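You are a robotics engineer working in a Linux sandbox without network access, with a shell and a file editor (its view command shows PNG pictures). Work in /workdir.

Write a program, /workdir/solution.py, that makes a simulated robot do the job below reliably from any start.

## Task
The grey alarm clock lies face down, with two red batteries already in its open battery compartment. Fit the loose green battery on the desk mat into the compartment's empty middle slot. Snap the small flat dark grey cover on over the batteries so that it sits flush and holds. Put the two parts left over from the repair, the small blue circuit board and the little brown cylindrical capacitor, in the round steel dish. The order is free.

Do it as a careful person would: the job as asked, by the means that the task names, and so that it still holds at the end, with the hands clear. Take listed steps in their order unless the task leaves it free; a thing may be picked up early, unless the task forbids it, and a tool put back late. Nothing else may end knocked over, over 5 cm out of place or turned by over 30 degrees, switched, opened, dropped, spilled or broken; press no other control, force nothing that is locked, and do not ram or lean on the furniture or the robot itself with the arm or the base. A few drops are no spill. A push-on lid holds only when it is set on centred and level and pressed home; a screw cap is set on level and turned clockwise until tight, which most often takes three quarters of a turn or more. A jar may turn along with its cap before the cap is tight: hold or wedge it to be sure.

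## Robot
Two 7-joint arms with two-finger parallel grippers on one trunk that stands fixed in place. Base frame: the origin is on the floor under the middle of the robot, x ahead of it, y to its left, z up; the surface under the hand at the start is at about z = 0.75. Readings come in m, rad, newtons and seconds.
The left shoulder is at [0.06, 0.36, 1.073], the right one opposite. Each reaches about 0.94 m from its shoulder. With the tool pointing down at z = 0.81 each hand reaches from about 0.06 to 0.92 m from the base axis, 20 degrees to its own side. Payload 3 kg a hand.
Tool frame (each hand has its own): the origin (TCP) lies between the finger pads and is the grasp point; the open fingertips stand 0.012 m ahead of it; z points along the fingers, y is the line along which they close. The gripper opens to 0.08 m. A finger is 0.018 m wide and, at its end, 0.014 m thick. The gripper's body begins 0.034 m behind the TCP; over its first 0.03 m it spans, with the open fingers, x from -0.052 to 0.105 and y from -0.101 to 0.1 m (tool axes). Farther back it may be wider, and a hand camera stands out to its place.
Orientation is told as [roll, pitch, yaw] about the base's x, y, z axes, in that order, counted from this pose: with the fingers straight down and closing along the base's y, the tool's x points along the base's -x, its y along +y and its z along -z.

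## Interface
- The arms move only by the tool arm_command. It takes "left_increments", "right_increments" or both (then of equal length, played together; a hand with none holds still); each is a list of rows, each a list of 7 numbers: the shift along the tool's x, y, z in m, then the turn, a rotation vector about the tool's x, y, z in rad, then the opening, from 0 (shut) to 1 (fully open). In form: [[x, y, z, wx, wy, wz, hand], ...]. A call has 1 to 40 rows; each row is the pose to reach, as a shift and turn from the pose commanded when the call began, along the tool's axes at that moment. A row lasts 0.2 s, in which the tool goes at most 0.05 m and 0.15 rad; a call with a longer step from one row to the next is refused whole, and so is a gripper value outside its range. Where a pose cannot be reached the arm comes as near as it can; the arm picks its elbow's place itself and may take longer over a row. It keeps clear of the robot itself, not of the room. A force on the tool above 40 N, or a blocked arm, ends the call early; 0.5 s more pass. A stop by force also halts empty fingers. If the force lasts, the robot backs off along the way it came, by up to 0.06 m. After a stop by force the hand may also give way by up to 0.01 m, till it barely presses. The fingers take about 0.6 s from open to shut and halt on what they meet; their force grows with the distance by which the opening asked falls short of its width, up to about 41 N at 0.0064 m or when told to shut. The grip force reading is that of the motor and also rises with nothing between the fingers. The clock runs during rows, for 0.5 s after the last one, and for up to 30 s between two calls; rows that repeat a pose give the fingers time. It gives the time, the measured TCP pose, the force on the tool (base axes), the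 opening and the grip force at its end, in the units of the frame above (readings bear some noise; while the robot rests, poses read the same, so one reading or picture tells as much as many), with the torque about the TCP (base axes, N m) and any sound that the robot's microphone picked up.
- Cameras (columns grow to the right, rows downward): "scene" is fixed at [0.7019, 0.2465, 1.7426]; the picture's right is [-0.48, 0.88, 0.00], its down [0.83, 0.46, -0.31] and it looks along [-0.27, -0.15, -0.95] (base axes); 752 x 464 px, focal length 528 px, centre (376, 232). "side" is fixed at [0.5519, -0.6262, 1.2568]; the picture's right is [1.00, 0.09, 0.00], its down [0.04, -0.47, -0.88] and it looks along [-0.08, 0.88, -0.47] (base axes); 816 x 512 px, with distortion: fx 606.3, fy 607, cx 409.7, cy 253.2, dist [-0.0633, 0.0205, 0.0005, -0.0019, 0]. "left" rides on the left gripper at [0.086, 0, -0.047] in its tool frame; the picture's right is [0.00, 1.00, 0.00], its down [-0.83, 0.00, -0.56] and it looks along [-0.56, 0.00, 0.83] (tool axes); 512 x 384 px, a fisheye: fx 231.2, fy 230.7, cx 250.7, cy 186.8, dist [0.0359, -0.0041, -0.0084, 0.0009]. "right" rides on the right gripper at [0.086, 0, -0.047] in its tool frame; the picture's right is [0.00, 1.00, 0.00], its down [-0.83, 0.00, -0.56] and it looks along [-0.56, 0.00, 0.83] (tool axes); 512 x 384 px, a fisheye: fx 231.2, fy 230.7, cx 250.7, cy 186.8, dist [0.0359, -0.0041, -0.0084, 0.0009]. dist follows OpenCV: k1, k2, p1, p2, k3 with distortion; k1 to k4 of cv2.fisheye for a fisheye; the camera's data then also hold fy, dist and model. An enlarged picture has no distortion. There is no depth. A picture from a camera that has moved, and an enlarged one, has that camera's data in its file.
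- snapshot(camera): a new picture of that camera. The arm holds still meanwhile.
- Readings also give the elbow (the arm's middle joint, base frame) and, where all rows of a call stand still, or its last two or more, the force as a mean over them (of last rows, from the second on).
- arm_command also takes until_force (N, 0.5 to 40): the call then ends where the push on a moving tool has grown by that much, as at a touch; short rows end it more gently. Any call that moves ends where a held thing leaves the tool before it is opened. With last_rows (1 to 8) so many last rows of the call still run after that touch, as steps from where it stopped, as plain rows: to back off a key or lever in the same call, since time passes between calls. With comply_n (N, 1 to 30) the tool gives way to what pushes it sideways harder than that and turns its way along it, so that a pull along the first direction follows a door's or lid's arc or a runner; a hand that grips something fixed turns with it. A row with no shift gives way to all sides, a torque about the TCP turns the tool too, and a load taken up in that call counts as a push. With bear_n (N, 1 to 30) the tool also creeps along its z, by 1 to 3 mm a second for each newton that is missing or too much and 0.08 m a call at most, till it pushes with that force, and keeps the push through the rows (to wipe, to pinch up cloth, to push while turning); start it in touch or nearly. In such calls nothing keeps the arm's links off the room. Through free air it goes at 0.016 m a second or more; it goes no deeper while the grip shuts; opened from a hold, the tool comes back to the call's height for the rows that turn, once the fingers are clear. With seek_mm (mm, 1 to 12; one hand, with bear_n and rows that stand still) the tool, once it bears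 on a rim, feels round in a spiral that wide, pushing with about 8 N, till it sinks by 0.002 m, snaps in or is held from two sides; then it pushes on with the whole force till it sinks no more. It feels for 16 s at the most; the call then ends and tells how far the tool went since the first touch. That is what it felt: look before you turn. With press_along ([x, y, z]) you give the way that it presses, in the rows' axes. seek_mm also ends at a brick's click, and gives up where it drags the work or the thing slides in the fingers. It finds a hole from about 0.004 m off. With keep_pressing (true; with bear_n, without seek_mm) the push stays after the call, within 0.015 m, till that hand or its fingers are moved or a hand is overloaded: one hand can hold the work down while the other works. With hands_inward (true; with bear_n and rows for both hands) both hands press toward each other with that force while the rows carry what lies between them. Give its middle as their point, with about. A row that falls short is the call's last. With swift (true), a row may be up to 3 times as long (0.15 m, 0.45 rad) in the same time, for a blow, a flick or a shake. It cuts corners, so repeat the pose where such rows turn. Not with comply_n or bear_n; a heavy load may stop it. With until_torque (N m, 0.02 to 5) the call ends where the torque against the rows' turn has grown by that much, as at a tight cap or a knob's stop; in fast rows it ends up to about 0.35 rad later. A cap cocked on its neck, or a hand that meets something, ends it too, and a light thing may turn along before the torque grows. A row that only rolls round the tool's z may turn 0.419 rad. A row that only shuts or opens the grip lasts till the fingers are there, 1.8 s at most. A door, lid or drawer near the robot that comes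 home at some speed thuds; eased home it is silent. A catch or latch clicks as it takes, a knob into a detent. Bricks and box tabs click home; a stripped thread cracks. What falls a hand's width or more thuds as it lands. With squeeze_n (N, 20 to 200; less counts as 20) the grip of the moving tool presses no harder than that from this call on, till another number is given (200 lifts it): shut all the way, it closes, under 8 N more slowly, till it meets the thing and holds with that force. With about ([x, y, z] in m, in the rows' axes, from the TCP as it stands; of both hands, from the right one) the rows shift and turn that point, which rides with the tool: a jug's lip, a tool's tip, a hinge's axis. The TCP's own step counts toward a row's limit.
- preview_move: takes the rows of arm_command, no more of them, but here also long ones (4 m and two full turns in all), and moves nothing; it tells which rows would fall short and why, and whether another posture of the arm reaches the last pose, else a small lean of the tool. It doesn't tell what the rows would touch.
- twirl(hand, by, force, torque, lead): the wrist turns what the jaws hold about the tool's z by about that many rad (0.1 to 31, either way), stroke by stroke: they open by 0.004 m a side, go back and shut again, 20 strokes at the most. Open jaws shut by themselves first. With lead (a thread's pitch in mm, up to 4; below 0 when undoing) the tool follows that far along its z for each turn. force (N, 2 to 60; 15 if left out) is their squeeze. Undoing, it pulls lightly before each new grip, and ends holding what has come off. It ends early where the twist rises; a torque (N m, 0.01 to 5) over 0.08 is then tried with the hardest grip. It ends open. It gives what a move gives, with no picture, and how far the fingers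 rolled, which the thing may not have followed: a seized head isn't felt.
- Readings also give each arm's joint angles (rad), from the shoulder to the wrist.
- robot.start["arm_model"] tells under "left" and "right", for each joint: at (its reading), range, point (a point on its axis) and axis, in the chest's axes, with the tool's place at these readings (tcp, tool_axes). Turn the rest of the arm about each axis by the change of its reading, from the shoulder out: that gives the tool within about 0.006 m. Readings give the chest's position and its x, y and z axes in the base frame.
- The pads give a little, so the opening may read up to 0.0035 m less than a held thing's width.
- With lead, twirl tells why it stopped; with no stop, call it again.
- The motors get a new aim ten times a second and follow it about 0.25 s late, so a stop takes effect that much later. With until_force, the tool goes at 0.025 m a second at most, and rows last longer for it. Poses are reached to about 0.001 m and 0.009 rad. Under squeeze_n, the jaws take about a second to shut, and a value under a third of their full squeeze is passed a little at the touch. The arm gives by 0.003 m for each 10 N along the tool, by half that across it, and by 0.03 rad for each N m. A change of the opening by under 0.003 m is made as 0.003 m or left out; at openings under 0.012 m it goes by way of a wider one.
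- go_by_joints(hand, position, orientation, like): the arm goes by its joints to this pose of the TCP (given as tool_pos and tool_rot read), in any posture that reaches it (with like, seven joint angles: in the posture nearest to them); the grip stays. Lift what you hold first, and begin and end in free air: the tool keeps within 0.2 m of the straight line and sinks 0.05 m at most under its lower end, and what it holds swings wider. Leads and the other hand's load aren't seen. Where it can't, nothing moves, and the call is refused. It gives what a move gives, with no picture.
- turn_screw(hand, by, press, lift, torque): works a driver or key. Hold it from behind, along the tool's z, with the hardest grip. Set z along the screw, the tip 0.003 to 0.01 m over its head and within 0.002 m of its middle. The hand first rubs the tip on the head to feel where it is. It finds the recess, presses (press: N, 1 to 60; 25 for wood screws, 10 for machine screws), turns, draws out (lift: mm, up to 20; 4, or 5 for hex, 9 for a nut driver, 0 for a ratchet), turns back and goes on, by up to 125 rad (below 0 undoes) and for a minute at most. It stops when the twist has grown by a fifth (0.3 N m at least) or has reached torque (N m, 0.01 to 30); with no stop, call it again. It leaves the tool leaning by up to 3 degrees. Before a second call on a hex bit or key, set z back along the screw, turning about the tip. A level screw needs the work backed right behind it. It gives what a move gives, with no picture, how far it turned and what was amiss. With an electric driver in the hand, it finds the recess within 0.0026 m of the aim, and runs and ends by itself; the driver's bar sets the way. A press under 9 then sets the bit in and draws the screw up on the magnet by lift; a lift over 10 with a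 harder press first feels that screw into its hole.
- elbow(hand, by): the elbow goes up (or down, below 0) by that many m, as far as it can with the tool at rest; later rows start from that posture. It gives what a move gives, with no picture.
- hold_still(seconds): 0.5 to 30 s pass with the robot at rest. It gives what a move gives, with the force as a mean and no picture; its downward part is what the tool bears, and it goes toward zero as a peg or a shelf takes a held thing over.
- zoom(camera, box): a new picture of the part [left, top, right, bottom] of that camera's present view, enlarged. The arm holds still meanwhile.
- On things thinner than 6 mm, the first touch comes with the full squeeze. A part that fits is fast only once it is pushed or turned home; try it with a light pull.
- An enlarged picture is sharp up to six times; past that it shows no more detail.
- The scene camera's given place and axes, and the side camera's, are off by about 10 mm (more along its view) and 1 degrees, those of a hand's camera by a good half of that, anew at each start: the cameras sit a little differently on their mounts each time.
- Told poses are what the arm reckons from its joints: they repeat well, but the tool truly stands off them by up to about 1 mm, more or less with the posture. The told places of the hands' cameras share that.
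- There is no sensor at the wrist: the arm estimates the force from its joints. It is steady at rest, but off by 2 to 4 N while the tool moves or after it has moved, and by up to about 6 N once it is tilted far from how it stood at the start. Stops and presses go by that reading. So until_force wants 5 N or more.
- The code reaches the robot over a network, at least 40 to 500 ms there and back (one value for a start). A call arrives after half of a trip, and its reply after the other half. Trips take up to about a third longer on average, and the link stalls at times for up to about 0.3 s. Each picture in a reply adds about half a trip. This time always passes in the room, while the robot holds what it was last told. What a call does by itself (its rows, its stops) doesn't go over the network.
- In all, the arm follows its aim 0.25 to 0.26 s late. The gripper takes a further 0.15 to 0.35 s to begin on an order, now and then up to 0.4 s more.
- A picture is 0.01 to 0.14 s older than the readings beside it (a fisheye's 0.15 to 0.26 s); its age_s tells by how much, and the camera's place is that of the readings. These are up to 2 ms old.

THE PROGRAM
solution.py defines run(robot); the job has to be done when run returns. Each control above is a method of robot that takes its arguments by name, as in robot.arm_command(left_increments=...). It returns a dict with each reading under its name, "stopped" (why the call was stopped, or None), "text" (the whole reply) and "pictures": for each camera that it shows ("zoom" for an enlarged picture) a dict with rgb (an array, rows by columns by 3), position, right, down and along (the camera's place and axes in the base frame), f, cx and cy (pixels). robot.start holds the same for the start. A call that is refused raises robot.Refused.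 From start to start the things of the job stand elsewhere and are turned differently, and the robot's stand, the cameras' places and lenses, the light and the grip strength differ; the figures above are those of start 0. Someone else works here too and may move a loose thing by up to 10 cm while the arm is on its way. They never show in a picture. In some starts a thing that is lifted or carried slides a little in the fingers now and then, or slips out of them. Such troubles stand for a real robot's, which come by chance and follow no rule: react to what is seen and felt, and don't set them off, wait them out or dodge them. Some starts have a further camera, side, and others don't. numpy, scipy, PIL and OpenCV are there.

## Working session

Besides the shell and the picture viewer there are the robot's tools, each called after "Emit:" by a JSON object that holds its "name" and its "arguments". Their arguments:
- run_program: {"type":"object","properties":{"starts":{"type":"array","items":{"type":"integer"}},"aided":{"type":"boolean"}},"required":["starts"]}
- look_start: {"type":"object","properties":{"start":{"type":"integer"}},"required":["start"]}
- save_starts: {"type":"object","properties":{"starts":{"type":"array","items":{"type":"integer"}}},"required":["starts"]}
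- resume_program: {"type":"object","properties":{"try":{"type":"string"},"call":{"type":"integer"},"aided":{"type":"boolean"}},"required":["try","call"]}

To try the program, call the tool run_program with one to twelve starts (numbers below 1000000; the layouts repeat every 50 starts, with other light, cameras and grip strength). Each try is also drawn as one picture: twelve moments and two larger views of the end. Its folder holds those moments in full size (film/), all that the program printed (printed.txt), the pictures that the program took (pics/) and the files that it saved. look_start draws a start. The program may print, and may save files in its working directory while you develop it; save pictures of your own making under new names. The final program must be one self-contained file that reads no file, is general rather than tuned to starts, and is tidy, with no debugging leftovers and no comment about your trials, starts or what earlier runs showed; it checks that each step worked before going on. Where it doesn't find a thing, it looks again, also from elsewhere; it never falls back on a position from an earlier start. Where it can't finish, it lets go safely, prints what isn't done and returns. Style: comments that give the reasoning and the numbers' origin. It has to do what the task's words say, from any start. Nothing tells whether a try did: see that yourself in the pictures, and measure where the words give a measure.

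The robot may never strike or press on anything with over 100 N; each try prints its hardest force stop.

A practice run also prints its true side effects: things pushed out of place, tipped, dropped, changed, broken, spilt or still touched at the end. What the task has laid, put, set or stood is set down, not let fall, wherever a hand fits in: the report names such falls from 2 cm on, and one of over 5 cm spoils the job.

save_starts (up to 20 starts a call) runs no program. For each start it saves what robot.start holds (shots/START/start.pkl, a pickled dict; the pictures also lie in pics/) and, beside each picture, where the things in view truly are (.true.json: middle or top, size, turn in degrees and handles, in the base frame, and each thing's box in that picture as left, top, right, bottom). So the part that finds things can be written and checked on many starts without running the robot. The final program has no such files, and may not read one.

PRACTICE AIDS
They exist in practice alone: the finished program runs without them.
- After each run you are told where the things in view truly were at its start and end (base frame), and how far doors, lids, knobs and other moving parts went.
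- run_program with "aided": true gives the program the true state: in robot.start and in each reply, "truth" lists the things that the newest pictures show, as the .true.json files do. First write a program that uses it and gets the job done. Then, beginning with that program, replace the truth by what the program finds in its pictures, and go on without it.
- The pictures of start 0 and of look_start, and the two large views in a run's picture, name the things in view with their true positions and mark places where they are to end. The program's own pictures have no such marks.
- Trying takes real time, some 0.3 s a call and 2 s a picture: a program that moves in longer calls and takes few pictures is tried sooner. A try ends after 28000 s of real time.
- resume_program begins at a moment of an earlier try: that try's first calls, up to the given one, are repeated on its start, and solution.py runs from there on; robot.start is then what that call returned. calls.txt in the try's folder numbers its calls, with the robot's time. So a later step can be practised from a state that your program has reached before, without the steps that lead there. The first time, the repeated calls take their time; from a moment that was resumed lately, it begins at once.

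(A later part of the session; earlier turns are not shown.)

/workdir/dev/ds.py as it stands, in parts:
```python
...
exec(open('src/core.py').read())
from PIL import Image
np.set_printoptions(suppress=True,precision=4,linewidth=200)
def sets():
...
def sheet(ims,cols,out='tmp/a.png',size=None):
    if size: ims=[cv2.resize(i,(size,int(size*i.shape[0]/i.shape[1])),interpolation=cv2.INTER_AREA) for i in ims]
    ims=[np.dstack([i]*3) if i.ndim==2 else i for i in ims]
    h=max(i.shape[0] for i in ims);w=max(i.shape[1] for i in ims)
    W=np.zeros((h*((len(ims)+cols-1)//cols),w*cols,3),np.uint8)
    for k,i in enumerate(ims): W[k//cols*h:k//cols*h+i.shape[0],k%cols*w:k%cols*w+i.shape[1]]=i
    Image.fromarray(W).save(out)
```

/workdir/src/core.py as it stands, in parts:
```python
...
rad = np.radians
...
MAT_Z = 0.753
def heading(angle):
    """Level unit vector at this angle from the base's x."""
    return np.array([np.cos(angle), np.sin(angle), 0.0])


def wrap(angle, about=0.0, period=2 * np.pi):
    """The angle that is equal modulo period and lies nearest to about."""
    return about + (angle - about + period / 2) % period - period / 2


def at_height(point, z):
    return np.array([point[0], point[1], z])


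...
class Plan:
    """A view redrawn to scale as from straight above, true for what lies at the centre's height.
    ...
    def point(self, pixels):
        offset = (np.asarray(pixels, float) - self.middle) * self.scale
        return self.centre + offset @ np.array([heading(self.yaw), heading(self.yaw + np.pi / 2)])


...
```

View /workdir/tmp/a.png

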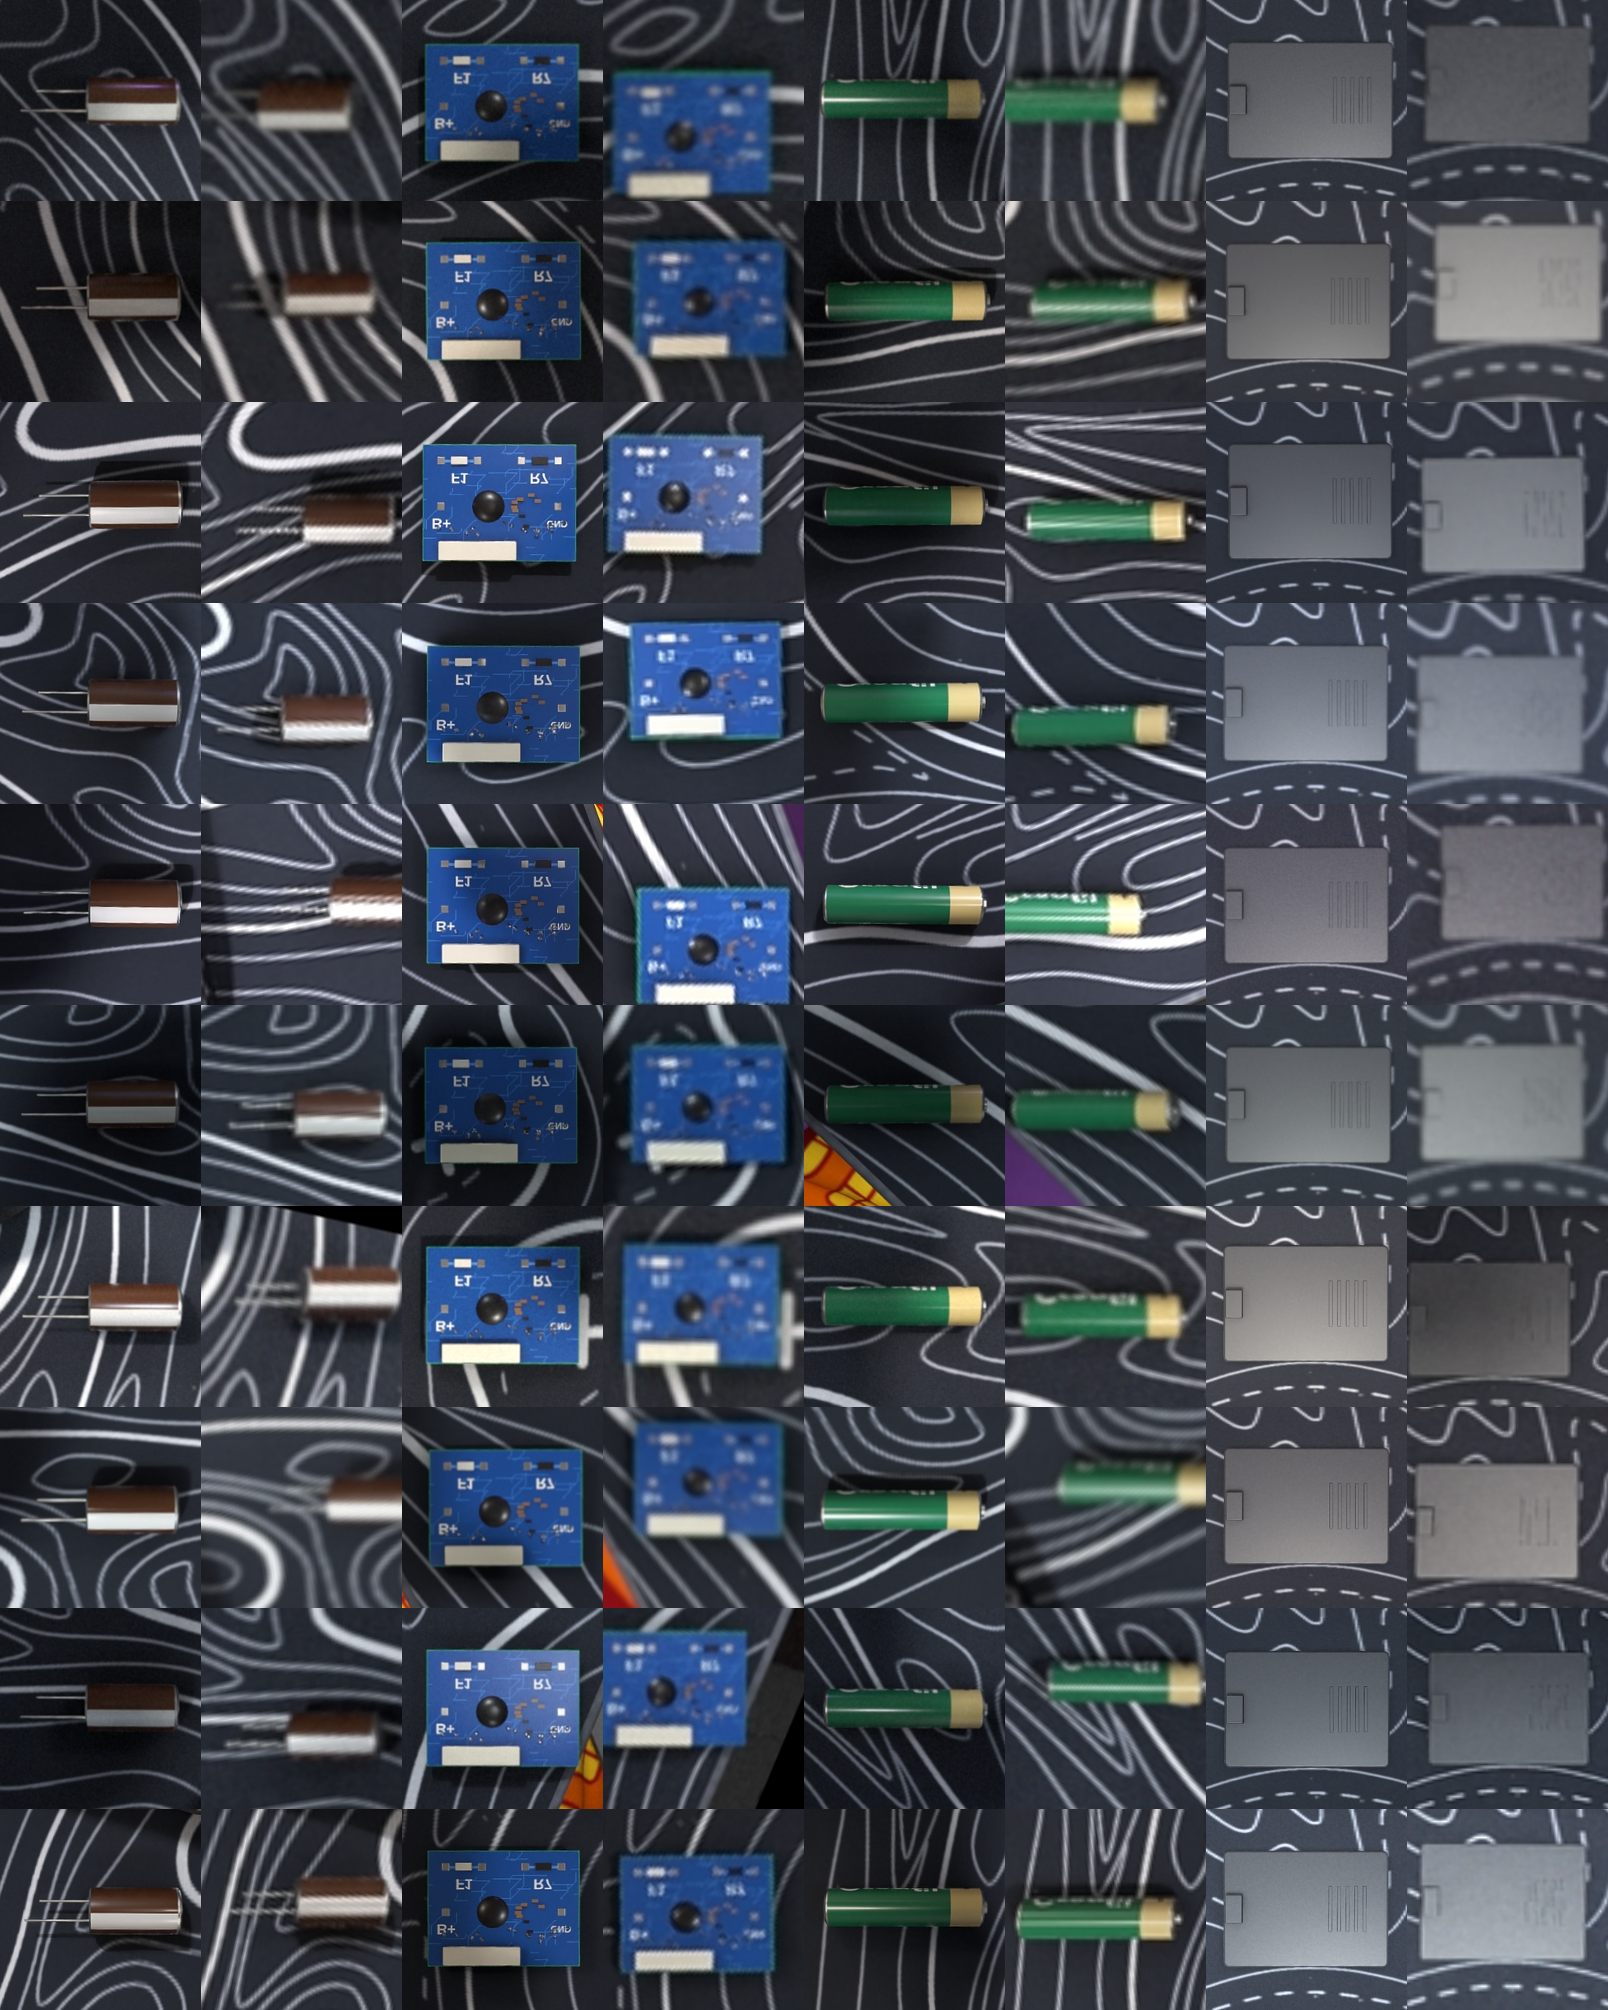

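```bash
cd /workdir; cat > src/see.py <<'E'


# The things, as measured in close-up pictures and by touch (metres).
RIM_Z = MAT_Z + 0.039          # the clock's back, round the compartment
DISH_Z = MAT_Z + 0.042         # the dish's rim
DISH_RADIUS = 0.074
OPENING_SIZE = (0.0518, 0.035)
COVER_SIZE = (0.057, 0.040)
BOARD_SIZE = (0.042, 0.032)
CAPACITOR_SIZE = (0.025, 0.012)    # without its wires
BATTERY_SIZE = (0.0445, 0.0105)
SLEEVE = 0.0345                # a battery's coloured part; the gold band and the nub follow it
SLEEVE_OFFSET = 0.0046         # from the middle of that part to the middle of the battery

Thing = namedtuple("Thing", "pos yaw score")
Patch = namedtuple("Patch", "pos yaw length width fill")


def colours(rgb):
    """Masks by the ratios of the channels, which shade and exposure leave alone.

    The mat has red/green 0.85 to 1.05 and blue/green 1.0 to 1.25; each limit lies between that and
    the palest look of the thing it is for.
    """
    r, g, b = np.moveaxis(cv2.GaussianBlur(rgb.astype(np.float32), (0, 0), 0.8) + 3, -1, 0)
    return {"green": (g > 1.3 * r) & (g > 1.1 * b),
            "blue": (b > 1.7 * r) & (b > 1.36 * g),
            "brown": (r > 1.15 * g) & (r > 1.17 * b) & (r < 2.4 * g) & (b < 1.15 * g),
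            "red": (r > 1.9 * g) & (r > 1.8 * b) & (r > 40),
            "gold": (r > 1.25 * b) & (g > 1.15 * b) & (r < 1.4 * g) & (r > 0.95 * g),
            "grey": (np.abs(np.log(r / g)) < 0.2) & (b > 0.85 * g) & (b < 1.4 * g)}


def disc(size, scale):
    return cv2.getStructuringElement(cv2.MORPH_ELLIPSE, (2 * round(size / scale / 2) + 1,) * 2)


def patches(plan, mask, gap):
    """Rectangles round a mask's parts, with specks removed and glints or print up to gap bridged."""
    mask = cv2.morphologyEx((mask & plan.seen).astype(np.uint8), cv2.MORPH_OPEN, disc(0.0011, plan.scale))
    joined = cv2.morphologyEx(mask, cv2.MORPH_CLOSE, disc(gap, plan.scale))
    for contour in cv2.findContours(joined, cv2.RETR_EXTERNAL, cv2.CHAIN_APPROX_SIMPLE)[0]:
        middle, sides, angle = cv2.minAreaRect(contour)
        if min(sides) > 1:
            yield Patch(plan.point(middle), plan.yaw + rad(angle + 90 * (sides[1] > sides[0])),
                        (max(sides) + 1) * plan.scale, (min(sides) + 1) * plan.scale,
                        cv2.contourArea(contour) / np.prod(sides))


def cut_out(view, pos, yaw, along, across):
    """The picture within these ranges (metres from pos, along the heading yaw and across it)."""
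    plan = Plan(view, pos, np.abs([along, across]).max(), 0.0004, yaw)
    (left, right), (top, bottom) = np.round(plan.middle + np.sort([along, across]) / plan.scale).astype(int)
    return plan.rgb[top:bottom + 1, left:right + 1]


def gold_heading(view, patch):
    """The heading of a battery's plus end and how much of the band there is gold."""
    ends = [patch.yaw, patch.yaw + np.pi]
    band = (patch.length / 2 + 0.002, patch.length / 2 + 0.006)
    gold = [colours(cut_out(view, patch.pos, end, band, (-0.003, 0.003)))["gold"].mean() for end in ends]
    return ends[int(np.argmax(gold))], max(gold)


def likeness(size, true_size):
    """1 for the true size, less otherwise. What lies up on the clock looks up to a third larger."""
    return float(np.exp(-abs(np.log(size / true_size)))) if 0.85 < size / true_size < 1.42 else 0.0


def find_battery(view, centre, reach, scale):
    plan = Plan(view, at_height(centre, MAT_Z + BATTERY_SIZE[1] / 2), reach, scale)
    for patch in patches(plan, colours(plan.rgb)["green"], 0.004):
        if likeness(patch.length, SLEEVE) and 0.17 < patch.width / patch.length < 0.42:
            yaw, gold = gold_heading(view, patch)
            if gold > 0.25:
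                yield Thing(patch.pos + SLEEVE_OFFSET * heading(yaw), yaw, likeness(patch.length, SLEEVE))


def find_board(view, centre, reach, scale):
    plan = Plan(view, at_height(centre, MAT_Z + 0.002), reach, scale)
    for patch in patches(plan, colours(plan.rgb)["blue"], 0.004):
        score = likeness(patch.length, BOARD_SIZE[0]) * likeness(patch.width, BOARD_SIZE[1])
        if score and patch.fill > 0.6:
            yield Thing(patch.pos, patch.yaw, score)


def find_capacitor(view, centre, reach, scale):
    length, width = CAPACITOR_SIZE
    plan = Plan(view, at_height(centre, MAT_Z + width / 2), reach, scale)
    for patch in patches(plan, colours(plan.rgb)["brown"], 0.0065):
        if not (likeness(patch.length, length) and 0.14 < patch.width / patch.length < 0.62):
            continue
        # It lies on the mat or on steel, unlike the brown of the desk, the brush or the rug below.
        around = colours(cut_out(view, patch.pos, patch.yaw, (-0.025, 0.025), (-0.02, 0.02)))["grey"].mean()
        if around > 0.45:
            # Its white stripe may hide the brown on one side, which is then the brighter side.
            edge = patch.width / 2
            sides = [np.median(cut_out(view, patch.pos, patch.yaw + turn, (-0.01, 0.01), (edge, edge + 0.002)))
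                     for turn in (0, np.pi)]
            hidden = max(0.0, 0.9 * width - patch.width) * np.sign(sides[0] - sides[1])
            yield Thing(patch.pos + hidden / 2 * heading(patch.yaw + np.pi / 2), patch.yaw,
                        likeness(patch.length, length) * around)


def slopes(plan, blur, limit):
    """Change of the log brightness per blur width, cut off so that white lines count no more than rims."""
    shade = cv2.GaussianBlur(np.log(plan.rgb.mean(axis=2, dtype=np.float32) + 8), (0, 0), blur / plan.scale)
    inside = cv2.erode(plan.seen.astype(np.uint8), disc(6 * blur, plan.scale))
    return [np.clip(slope * blur / plan.scale, -limit, limit) / limit * inside for slope in np.gradient(shade)[::-1]]


def find_dish(view, centre, reach, scale):
    scale = max(scale, 0.001)
    plan = Plan(view, at_height(centre, DISH_Z), reach + DISH_RADIUS, scale)
    x, y = np.meshgrid(*[np.arange(-0.08, 0.0801, scale)] * 2)
    radius = np.maximum(np.hypot(x, y), scale)
    ring = np.abs(radius - DISH_RADIUS) < 0.002
    # The steel is brighter than the mat all round the rim.
    score = -sum(cv2.filter2D(slope, -1, ring * offset / radius / ring.sum())
                 for slope, offset in zip(slopes(plan, 0.002, 0.1), (x, y)))
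    _, best, _, place = cv2.minMaxLoc(score)
    if best > 0.35:
        yield Thing(plan.point(place), 0.0, best)


def best_rectangle(view, centre, size, reach, scale, yaws, rate):
    """The pose within reach of centre at which a rectangle of this size rates best.

    rate gets, for every place, the mean brightening outwards over each of the four sides and the
    mean unevenness inside.
    """
    best = Thing(centre, 0.0, -np.inf)
    length, width = np.array(size) / scale
    for yaw in yaws:
        plan = Plan(view, centre, reach + size[0] / 2 + 0.003, scale, yaw)
        along, across = slopes(plan, max(1.2 * scale, 0.0003), 0.06)
        ends, flanks = cv2.blur(along, (1, int(0.9 * width) | 1)), cv2.blur(across, (int(0.9 * length) | 1, 1))
        rough = cv2.blur(np.hypot(along, across), (int(0.8 * length) | 1, int(0.8 * width) | 1))
        span = 2 * round(reach / scale) + 1

        def shifted(image, x, y):
            return cv2.getRectSubPix(image.astype(np.float32), (span, span), (plan.middle + x, plan.middle + y))

        sides = np.array([shifted(ends, length / 2, 0), -shifted(ends, -length / 2, 0),
                          shifted(flanks, 0, width / 2), -shifted(flanks, 0, -width / 2)])
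        _, score, _, place = cv2.minMaxLoc(rate(sides, shifted(rough, 0, 0)))
        if score > best.score:
            best = Thing(plan.point(np.array(place) + plan.middle - (span - 1) / 2), yaw, score)
    return best


def find_cover(view, centre, reach, scale):
    """A plain rectangle with an edge on all four sides; its heading is that of the end with the tab."""
    def rate(sides, rough):
        return (np.abs(sides).min(axis=0) + np.abs(sides).mean(axis=0)) / 2 - rough

    rough_fit = best_rectangle(view, at_height(centre, max(centre[2], MAT_Z + 0.002)), COVER_SIZE, reach, 0.0012,
                               rad(np.arange(0, 180, 5)), rate)
    cover = best_rectangle(view, rough_fit.pos, COVER_SIZE, 0.003, scale,
                           rough_fit.yaw + rad(np.arange(-4, 4.1, 0.5)), rate)
    if cover.score > 0.3:
        # Five ribs cross the end opposite the tab, 8 to 21 mm from the middle.
        def ribbing(yaw):
            profile = cut_out(view, cover.pos, yaw, (-0.020, -0.007), (-0.006, 0.006)).mean(axis=(0, 2))
            return np.abs(np.diff(profile, 2)).mean()

        yield cover._replace(yaw=max((cover.yaw, cover.yaw + np.pi), key=ribbing))


def find_compartment(view, centre, reach, scale):
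    """The opening round two red batteries; its heading is from their gold ends to the middle spring."""
    plan = Plan(view, at_height(centre, RIM_Z - 0.006), reach, scale)
    reds = [patch for patch in patches(plan, colours(plan.rgb)["red"], 0.0035)
            if 0.8 < patch.length / SLEEVE < 1.2 and 0.005 < patch.width < 0.014]
    for one, other in combinations(reds, 2):
        turn = wrap(other.yaw - one.yaw, period=np.pi)
        between = other.pos - one.pos
        if abs(turn) < rad(12) and abs(np.linalg.norm(between) - 0.023) < 0.005 \
                and abs(between @ heading(one.yaw)) < 0.005:
            yaw = max((gold_heading(view, red) for red in (one, other)), key=lambda end: end[1])[0]
            yaw = wrap(one.yaw + turn / 2, yaw + np.pi, np.pi)
            middle = at_height((one.pos + other.pos) / 2 - 0.004 * heading(yaw), RIM_Z)
            # The red ones lie loosely, so the exact pose comes from the rim, which is lighter than the well.
            yield best_rectangle(view, middle, OPENING_SIZE, 0.003, scale, yaw + rad(np.arange(-7, 7.1, 0.5)),
                                 lambda sides, rough: sides.mean(axis=0))
E
sed -i '1i from collections import namedtuple\nfrom itertools import combinations\n' src/core.py
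sed -i "s#^from PIL import Image#exec(open('src/see.py').read())\nfrom PIL import Image#" dev/ds.py
cat > dev/ev.py <<'E'
exec(open('dev/ds.py').read())
def tp(T,n):
    t=T[n]; p=np.array(t.get('centre',t.get('top'))); y=rad(t['yaw'])
    if n=='capacitor': p=p+0.009*heading(y)
    if n=='battery cover' or 'slot' in n: y+=np.pi
    return p,y
def show(tag,F,v,c,reach,scale,T,n,per=2*np.pi):
    t0=time.time(); res=sorted(F(v,np.array(c),reach,scale),key=lambda t:-t.score); p,y=tp(T,n)
    s=' | '.join('%.1f %.1f %.1fd s%.2f'%((r.pos-p)@heading(y)*1000,(r.pos-p)@heading(y+np.pi/2)*1000,np.degrees(wrap(r.yaw-y,0,per)),r.score) for r in res)
    return s
N=dict(cap=(find_capacitor,'capacitor',np.pi),pcb=(find_board,'salvaged circuit board',np.pi),bat=(find_battery,'small battery',2*np.pi),dish=(find_dish,'steel parts dish',1e-9),slot=(find_compartment,'centre clock battery slot',2*np.pi),cov=(find_cover,'battery cover',2*np.pi))
close=dict(cap=[9],pcb=[10],bat=[11,19],dish=[12],slot=[20,21,22],cov=[23,24,25])
S=list(sets())
for k in sys.argv[1:] or N:
    F,n,per=N[k]; print('==',k); t0=time.time()
    for name,V,T in S:
        out=[]
        for i,c in enumerate([(0.58,0.45),(0.58,0.15),(0.58,-0.13)]): out.append(show(k,F,V[i][2],[*c,MAT_Z],0.25,0.0008,V[i][3] if n in V[i][3] else T,n,per))
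        out.append('CLOSE')
        for i in close[k]: out.append(show(k,F,V[i][2],at_height(tp(V[i][3],n)[0],MAT_Z)+[0.004,-0.003,0],0.06,0.0002,V[i][3],n,per))
        print(name[9:],out)
    print(time.time()-t0)
E
python dev/ev.py
```

```text
== cap
1 ['', '442.0 -63.6 64.0d s0.77', '-8.6 -1.0 -0.7d s0.84 | 289.9 75.8 -40.0d s0.54', 'CLOSE', '-0.1 -1.3 0.4d s0.91']
2 ['147.2 355.8 -11.0d s0.81 | 246.1 166.9 37.0d s0.64 | 258.4 152.6 0.8d s0.49', '-10.1 3.1 1.5d s0.88 | 209.7 74.0 -54.6d s0.56', '-1.7 -4.1 0.1d s0.93', 'CLOSE', '0.2 -1.3 -0.3d s0.90']
53 ['-372.6 237.1 -22.7d s0.65 | -449.3 93.6 11.0d s0.55 | -356.6 111.8 63.4d s0.50', '0.9 3.2 -0.3d s0.86 | -361.3 144.8 14.2d s0.67', '3.7 2.0 1.5d s0.91', 'CLOSE', '0.6 0.8 -0.8d s0.90']
54 ['292.4 104.9 88.4d s0.64', '-0.7 -5.1 0.7d s0.82 | 323.2 30.7 3.9d s0.67 | 366.3 41.1 10.3d s0.50', '-2.6 2.8 0.7d s0.88 | 202.5 -92.5 -63.6d s0.52', 'CLOSE', '0.1 -0.2 0.7d s0.90']
55 ['-313.6 -24.2 82.0d s0.80 | -216.0 290.4 77.0d s0.63 | -418.3 76.9 7.9d s0.56', '4.4 -11.0 1.7d s0.92 | -434.7 61.7 63.0d s0.65 | -297.7 59.5 -45.9d s0.63', '11.0 -2.8 1.0d s0.92 | -63.7 -161.4 52.6d s0.91 | -176.7 -16.7 77.0d s0.62', 'CLOSE', '0.3 -1.5 1.0d s0.90']
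56 ['341.8 86.5 -49.0d s0.63', '0.7 -0.2 -0.4d s0.92 | 458.2 -29.2 73.5d s0.74 | 348.6 -80.8 -26.8d s0.54', '1.3 1.3 -4.0d s0.92 | 44.5 149.8 42.4d s0.84 | 174.4 -170.9 -81.3d s0.56 | 124.0 93.1 -10.3d s0.45', 'CLOSE', '-0.2 -0.3 -0.9d s0.87']
57 ['-392.2 -297.2 -90.0d s0.70 | -24.9 -273.1 39.8d s0.68', '-4.6 -9.8 0.0d s0.88 | -389.6 -186.8 -90.0d s0.72 | -392.4 -287.8 80.0d s0.71 | -106.0 -296.4 -90.0d s0.66 | -395.8 -147.2 -90.0d s0.63 | -188.2 -131.6 2.2d s0.55', '5.8 -5.8 0.0d s0.89', 'CLOSE', '0.5 -1.3 0.0d s0.92']
58 ['-295.6 -11.0 -18.0d s0.83 | -322.3 268.1 -18.0d s0.80 | -242.7 -20.2 -18.0d s0.58', '-0.3 7.3 0.4d s0.92 | -107.5 -67.5 -18.0d s0.72 | -115.8 194.6 76.4d s0.51', '10.3 -3.7 -2.1d s0.90 | 67.2 -130.1 -20.9d s0.89 | 128.3 -143.2 -18.0d s0.47', 'CLOSE', '-0.5 -0.8 -0.3d s0.90']
59 ['-719.9 -58.3 -9.0d s0.76', '0.0 -0.4 -1.9d s0.82', '-0.7 5.5 1.3d s0.90 | 342.2 190.2 -52.4d s0.67', 'CLOSE', '-0.4 -1.7 0.5d s0.87']
60 ['-24.9 -232.9 71.7d s0.56 | 225.8 -334.9 -13.6d s0.52', '2.2 -1.4 -0.1d s0.87 | 124.0 -287.7 -37.1d s0.66 | 177.6 -110.5 -17.1d s0.65 | -78.3 -156.7 7.6d s0.62', '', 'CLOSE', '0.4 0.4 0.5d s0.90']
1.5141079425811768
== pcb
1 ['', '', '-3.7 11.1 -0.1d s0.83', 'CLOSE', '-0.1 0.6 -0.0d s0.95']
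2 ['', '', '3.1 -1.0 0.4d s0.86', 'CLOSE', '0.3 -0.1 -0.2d s0.95']
53 ['', '', '-6.0 -1.7 2.8d s0.90', 'CLOSE', '-0.7 0.2 0.3d s0.95']
54 ['', '', '1.7 -8.1 -2.0d s0.91', 'CLOSE', '0.2 0.2 0.3d s0.96']
55 ['', '', '4.8 12.7 0.1d s0.89', 'CLOSE', '-0.0 0.5 0.1d s0.96']
56 ['', '', '1.3 0.7 0.3d s0.79', 'CLOSE', '-0.4 -0.0 0.1d s0.96']
57 ['', '', '-1.8 -1.4 2.4d s0.82', 'CLOSE', '0.1 -0.5 0.2d s0.96']
58 ['', '', '-0.3 -8.7 0.8d s0.90', 'CLOSE', '0.9 -0.1 0.1d s0.95']
59 ['', '', '-7.2 -4.3 -0.2d s0.92', 'CLOSE', '0.2 0.1 0.2d s0.96']
60 ['', '', '-3.0 0.4 0.9d s0.85', 'CLOSE', '0.3 -0.3 -0.1d s0.97']
1.2349145412445068
== bat
1 ['', '-8.9 -1.0 0.5d s0.99', '-8.7 0.6 0.3d s0.99', 'CLOSE', '-0.6 -0.3 -0.3d s0.99', '-0.4 -0.7 0.3d s1.00']
2 ['', '5.4 -7.9 1.9d s1.00', '1.0 0.2 0.9d s0.97', 'CLOSE', '0.5 -0.2 -0.4d s0.98', '0.4 -0.3 0.2d s1.00']
53 ['', '-2.1 4.8 -0.0d s0.99', '-0.1 5.0 2.1d s0.99', 'CLOSE', '0.1 1.0 -0.7d s0.99', '0.9 -1.2 -0.6d s1.00']
54 ['', '', '-4.3 6.5 -2.0d s0.99', 'CLOSE', '-0.5 -0.1 -0.6d s0.99', '']
55 ['', '', '', 'CLOSE', '-0.0 0.1 0.5d s0.99', '0.2 -0.3 0.2d s0.99']
56 ['', '', '-4.4 1.2 -1.0d s0.99', 'CLOSE', '0.3 -0.3 0.0d s1.00', '-1.5 0.8 -0.0d s1.00']
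57 ['', '', '-1.3 3.0 0.7d s0.99', 'CLOSE', '-0.3 -0.1 -0.0d s0.99', '-0.1 0.8 -0.0d s1.00']
58 ['', '-0.1 7.4 -0.4d s0.99', '8.5 -6.7 -0.2d s0.94', 'CLOSE', '-0.7 0.8 -0.2d s0.99', '-0.6 -0.2 -0.1d s1.00']
59 ['', '0.0 -1.1 -0.3d s0.99', '5.7 -6.9 -0.4d s0.96', 'CLOSE', '0.3 0.1 0.4d s1.00', '-0.7 0.0 0.5d s0.99']
60 ['', '-4.1 -0.4 -0.3d s0.99', '-3.0 3.5 0.9d s0.99', 'CLOSE', '0.3 -0.5 -0.0d s1.00', '-0.2 0.3 -0.1d s1.00']
1.615968942642212
== dish
1 ['131.0 500.0 -0.0d s0.39', '-41.5 370.4 -0.0d s0.43', '', 'CLOSE', '0.1 1.0 -0.0d s0.81']
2 ['-497.0 -236.0 -0.0d s0.43', '-254.0 -236.0 -0.0d s0.46', '3.0 -2.0 -0.0d s0.80', 'CLOSE', '-0.0 -2.0 -0.0d s0.54']
53 ['-503.0 -226.0 -0.0d s0.44', '-260.0 -223.0 -0.0d s0.43', '1.0 5.0 -0.0d s0.50', 'CLOSE', '0.0 0.0 -0.0d s0.70']
54 ['638.4 18.4 0.0d s0.35', '345.4 14.0 0.0d s0.38', '-2.4 6.3 0.0d s0.99', 'CLOSE', '0.0 0.0 0.0d s0.88']
55 ['3.5 -694.1 -0.0d s0.38', '14.6 -400.2 -0.0d s0.40', '0.7 11.0 -0.0d s0.98', 'CLOSE', '-0.2 -1.0 -0.0d s0.93']
56 ['-695.0 -343.0 -0.0d s0.44', '-287.0 -247.0 -0.0d s0.39', '-1.0 -2.0 -0.0d s0.64', 'CLOSE', '0.0 0.0 -0.0d s0.80']
57 ['-65.0 340.0 0.0d s0.45', '3.0 11.0 0.0d s0.81', '7.0 4.0 0.0d s0.51', 'CLOSE', '0.0 1.0 0.0d s0.91']
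58 ['-283.6 473.1 0.0d s0.49', '-143.3 229.3 0.0d s0.39', '-3.3 -5.5 0.0d s0.76', 'CLOSE', '-0.3 2.0 0.0d s0.78']
59 ['-456.0 70.0 -0.0d s0.35', '-5.0 -2.0 -0.0d s0.53', '-2.0 7.0 -0.0d s1.01', 'CLOSE', '-1.0 1.0 -0.0d s0.92']
60 ['345.7 339.7 -0.0d s0.38', '2.8 1.0 -0.0d s0.42', '-0.3 0.9 -0.0d s0.68', 'CLOSE', '0.3 -0.9 -0.0d s1.04']
1.676419734954834
== slot
1 ['', '2.2 8.0 1.4d s0.51', '', 'CLOSE', '-0.7 0.5 0.2d s0.79', '-0.0 0.1 -0.7d s0.66', '-0.2 0.1 -0.2d s0.79']
2 ['', '-1.3 6.1 -1.2d s0.71', '', 'CLOSE', '-0.3 0.2 -0.3d s0.92', '0.5 0.8 -0.6d s0.69', '0.4 0.6 -0.3d s0.93']
53 ['2.9 -1.6 -0.4d s0.57', '2.1 -4.1 -0.7d s0.72', '', 'CLOSE', '-0.8 0.7 -0.5d s0.99', '-0.4 0.8 0.2d s0.61', '-0.2 0.9 -0.7d s0.99']
54 ['', '2.2 -2.9 0.6d s0.60', '', 'CLOSE', '0.8 0.4 -0.2d s0.93', '1.2 0.3 -0.6d s0.70', '1.1 -0.0 -0.3d s0.90']
55 ['', '-9.2 7.0 3.2d s0.62', '', 'CLOSE', '0.6 -0.0 -0.4d s0.90', '1.4 0.3 -0.6d s0.79', '1.3 0.1 -0.8d s0.91']
56 ['', '', '', 'CLOSE', '-0.5 0.9 -0.6d s0.83', '-0.2 1.2 -0.1d s0.70', '0.0 0.4 -0.4d s0.80']
57 ['8.2 -4.6 0.0d s0.84', '6.2 -3.7 -0.2d s0.74', '', 'CLOSE', '0.8 1.3 -0.2d s0.94', '1.2 1.4 -1.0d s0.68', '1.2 1.2 -0.4d s0.87']
58 ['4.1 -4.1 1.3d s0.86', '5.6 -4.3 0.1d s0.80', '', 'CLOSE', '0.7 0.9 -0.4d s0.92', '1.0 1.1 0.0d s0.76', '1.0 1.1 0.1d s0.88']
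59 ['', '-2.8 0.3 -0.1d s0.70', '', 'CLOSE', '0.1 -0.1 -0.4d s0.95', '0.6 0.1 -0.6d s0.83', '0.9 0.2 -0.3d s0.93']
60 ['-1.4 1.1 1.1d s0.40', '3.9 3.8 -0.8d s0.76', '', 'CLOSE', '0.5 0.3 -0.4d s0.98', '0.7 0.5 -0.6d s0.70', '0.9 0.0 -0.6d s1.00']
8.605393171310425
== cov
1 ['-0.4 4.8 0.5d s0.58', '-137.9 -216.3 -98.5d s0.33', '', 'CLOSE', '-1.4 -0.0 -0.5d s0.78', '', '-1.2 -0.2 0.0d s0.77']
2 ['-4.0 6.0 -1.5d s0.89', '', '', 'CLOSE', '-0.6 -0.0 -1.5d s0.72', '', '-0.8 0.8 -1.0d s0.74']
53 ['1.2 -5.2 -0.5d s0.87', '', '', 'CLOSE', '-1.2 0.4 -1.0d s0.67', '', '-1.2 0.8 -1.0d s0.67']
54 ['2.0 -4.4 -0.5d s0.82', '4.6 -4.6 2.5d s0.50', '', 'CLOSE', '0.4 0.2 -1.0d s0.71', '', '-0.2 -0.0 0.0d s0.73']
55 ['-5.2 6.8 2.0d s0.68', '-11.2 5.2 2.5d s0.50', '', 'CLOSE', '0.0 -0.2 -1.0d s0.70', '', '0.4 -0.0 -0.5d s0.75']
56 ['1.2 0.4 -1.5d s0.87', '-2.0 -1.2 -178.0d s0.59', '', 'CLOSE', '-0.8 0.2 -1.0d s0.78', '', '-0.8 0.6 0.0d s0.79']
57 ['5.6 -4.8 -0.5d s0.54', '-184.1 -224.5 84.0d s0.33', '-461.4 -94.9 17.5d s0.33', 'CLOSE', '0.2 1.0 0.0d s0.79', '', '-0.2 1.4 -0.5d s0.73']
58 ['3.6 -5.6 0.5d s0.85', '', '', 'CLOSE', '-0.0 0.4 0.0d s0.77', '0.5 0.9 1.0d s0.35', '-0.5 1.2 -1.0d s0.67']
59 ['-0.3 -0.9 3.5d s0.62', '', '', 'CLOSE', '-0.2 -0.4 -1.0d s0.75', '-0.2 -0.0 0.0d s0.51', '0.0 -0.2 0.0d s0.73']
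60 ['1.2 2.0 0.0d s0.83', '', '', 'CLOSE', '0.2 0.2 -1.0d s0.70', '0.2 0.0 0.0d s0.38', '0.2 0.6 -1.0d s0.69']
30.774487257003784
```

```bash
cd /workdir; python - <<'E'
exec(open('dev/ds.py').read())
S={n[9:]:(V,T) for n,V,T in sets()}
ims=[]
def crop(s,k,n,col,z=None,r=0.04):
    V,T=S[s]; t=V[k][3][n]; c=np.array(t.get('centre',t.get('top')))
    p=Plan(V[k][2],c,r,0.0008); m=colours(p.rgb)[col]
    ims.extend([cv2.resize(x,(260,260),interpolation=cv2.INTER_NEAREST) for x in(p.rgb,m.astype(np.uint8)*255)])
    print([ (round(q.length*1000),round(q.width*1000)) for q in patches(p,m,0.004)])
crop('60',2,'capacitor','brown'); crop('55',2,'small battery','green'); crop('54',19,'small battery','green'); crop('56',1,'centre clock battery slot','red'); crop('57',1,'small battery','green')
ims.append(cv2.resize(S['54'][0][19][2].rgb,(260,260)))
ims.append(cv2.resize(S['55'][0][2][2].rgb,(260,260)))
for s,(V,T) in S.items():
    for i,c in enumerate([(0.58,0.45),(0.58,0.15),(0.58,-0.13)]):
        for t in find_capacitor(V[i][2],np.array([*c,MAT_Z]),0.25,0.0008):
            if np.linalg.norm(t.pos-T['capacitor']['centre'])>0.03 and t.score>0.66: ims.append(cv2.resize(Plan(V[i][2],t.pos,0.04,0.0008,t.yaw).rgb,(260,260)))
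sheet(ims,6)
# sizes
for s,(V,T) in S.items():
    v=V[23][2]; c=next(find_cover(v,np.array(T['battery cover']['centre']),0.01,0.0002))
    p=Plan(v,c.pos,0.035,0.0001,rad(90)); gx,gy=slopes(p,0.0003,1); m=int(p.middle)
    a=gx[m-150:m+150].mean(0); b=gy[:,m-200:m+200].mean(1)
    v=V[20][2]; o=next(find_compartment(v,np.array(T['centre clock battery slot']['top']),0.04,0.0002))
    p=Plan(v,o.pos,0.035,0.0001,o.yaw); gx,gy=slopes(p,0.0003,1)
    a2=gx[m-150:m+150].mean(0); b2=gy[:,m-200:m+200].mean(1)
    f=lambda a,lo,hi:(lo+np.argmax(a[m+lo:m+hi]))/10
    print(s,'cover',f(-a,260,320),f(a,-320,-260),f(-b,180,220),f(b,-220,-180),'open',f(a2,245,280),f(-a2,-280,-245),f(b2,165,195),f(-b2,-195,-165))
E
```

```text
[(25, 6), (24, 5)]
[(34, 12)]
[(18, 7)]
[(31, 4), (32, 12)]
[(11, 7)]
1 cover 28.5 -28.4 20.1 -20.0 open 26.1 -26.2 16.5 -17.6
2 cover 28.3 -28.5 20.0 -19.9 open 25.9 -26.0 17.6 -17.1
53 cover 28.1 -28.4 19.8 -19.8 open 25.8 -26.0 17.6 -17.1
54 cover 28.5 -28.4 19.8 -20.0 open 25.9 -26.1 17.5 -17.2
55 cover 28.4 -28.4 19.9 -20.0 open 25.9 -26.0 17.6 -17.1
56 cover 28.6 -28.4 20.0 -20.0 open 25.9 -26.3 17.6 -17.2
57 cover 28.4 -28.4 20.0 -19.9 open 26.0 -26.1 16.8 -17.6
58 cover 28.4 -28.5 20.1 -19.9 open 26.0 -26.2 17.7 -17.3
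59 cover 28.4 -28.4 20.0 -19.9 open 26.0 -26.1 17.7 -17.3
60 cover 28.3 -28.3 19.9 -20.0 open 26.0 -25.9 17.7 -17.1
```

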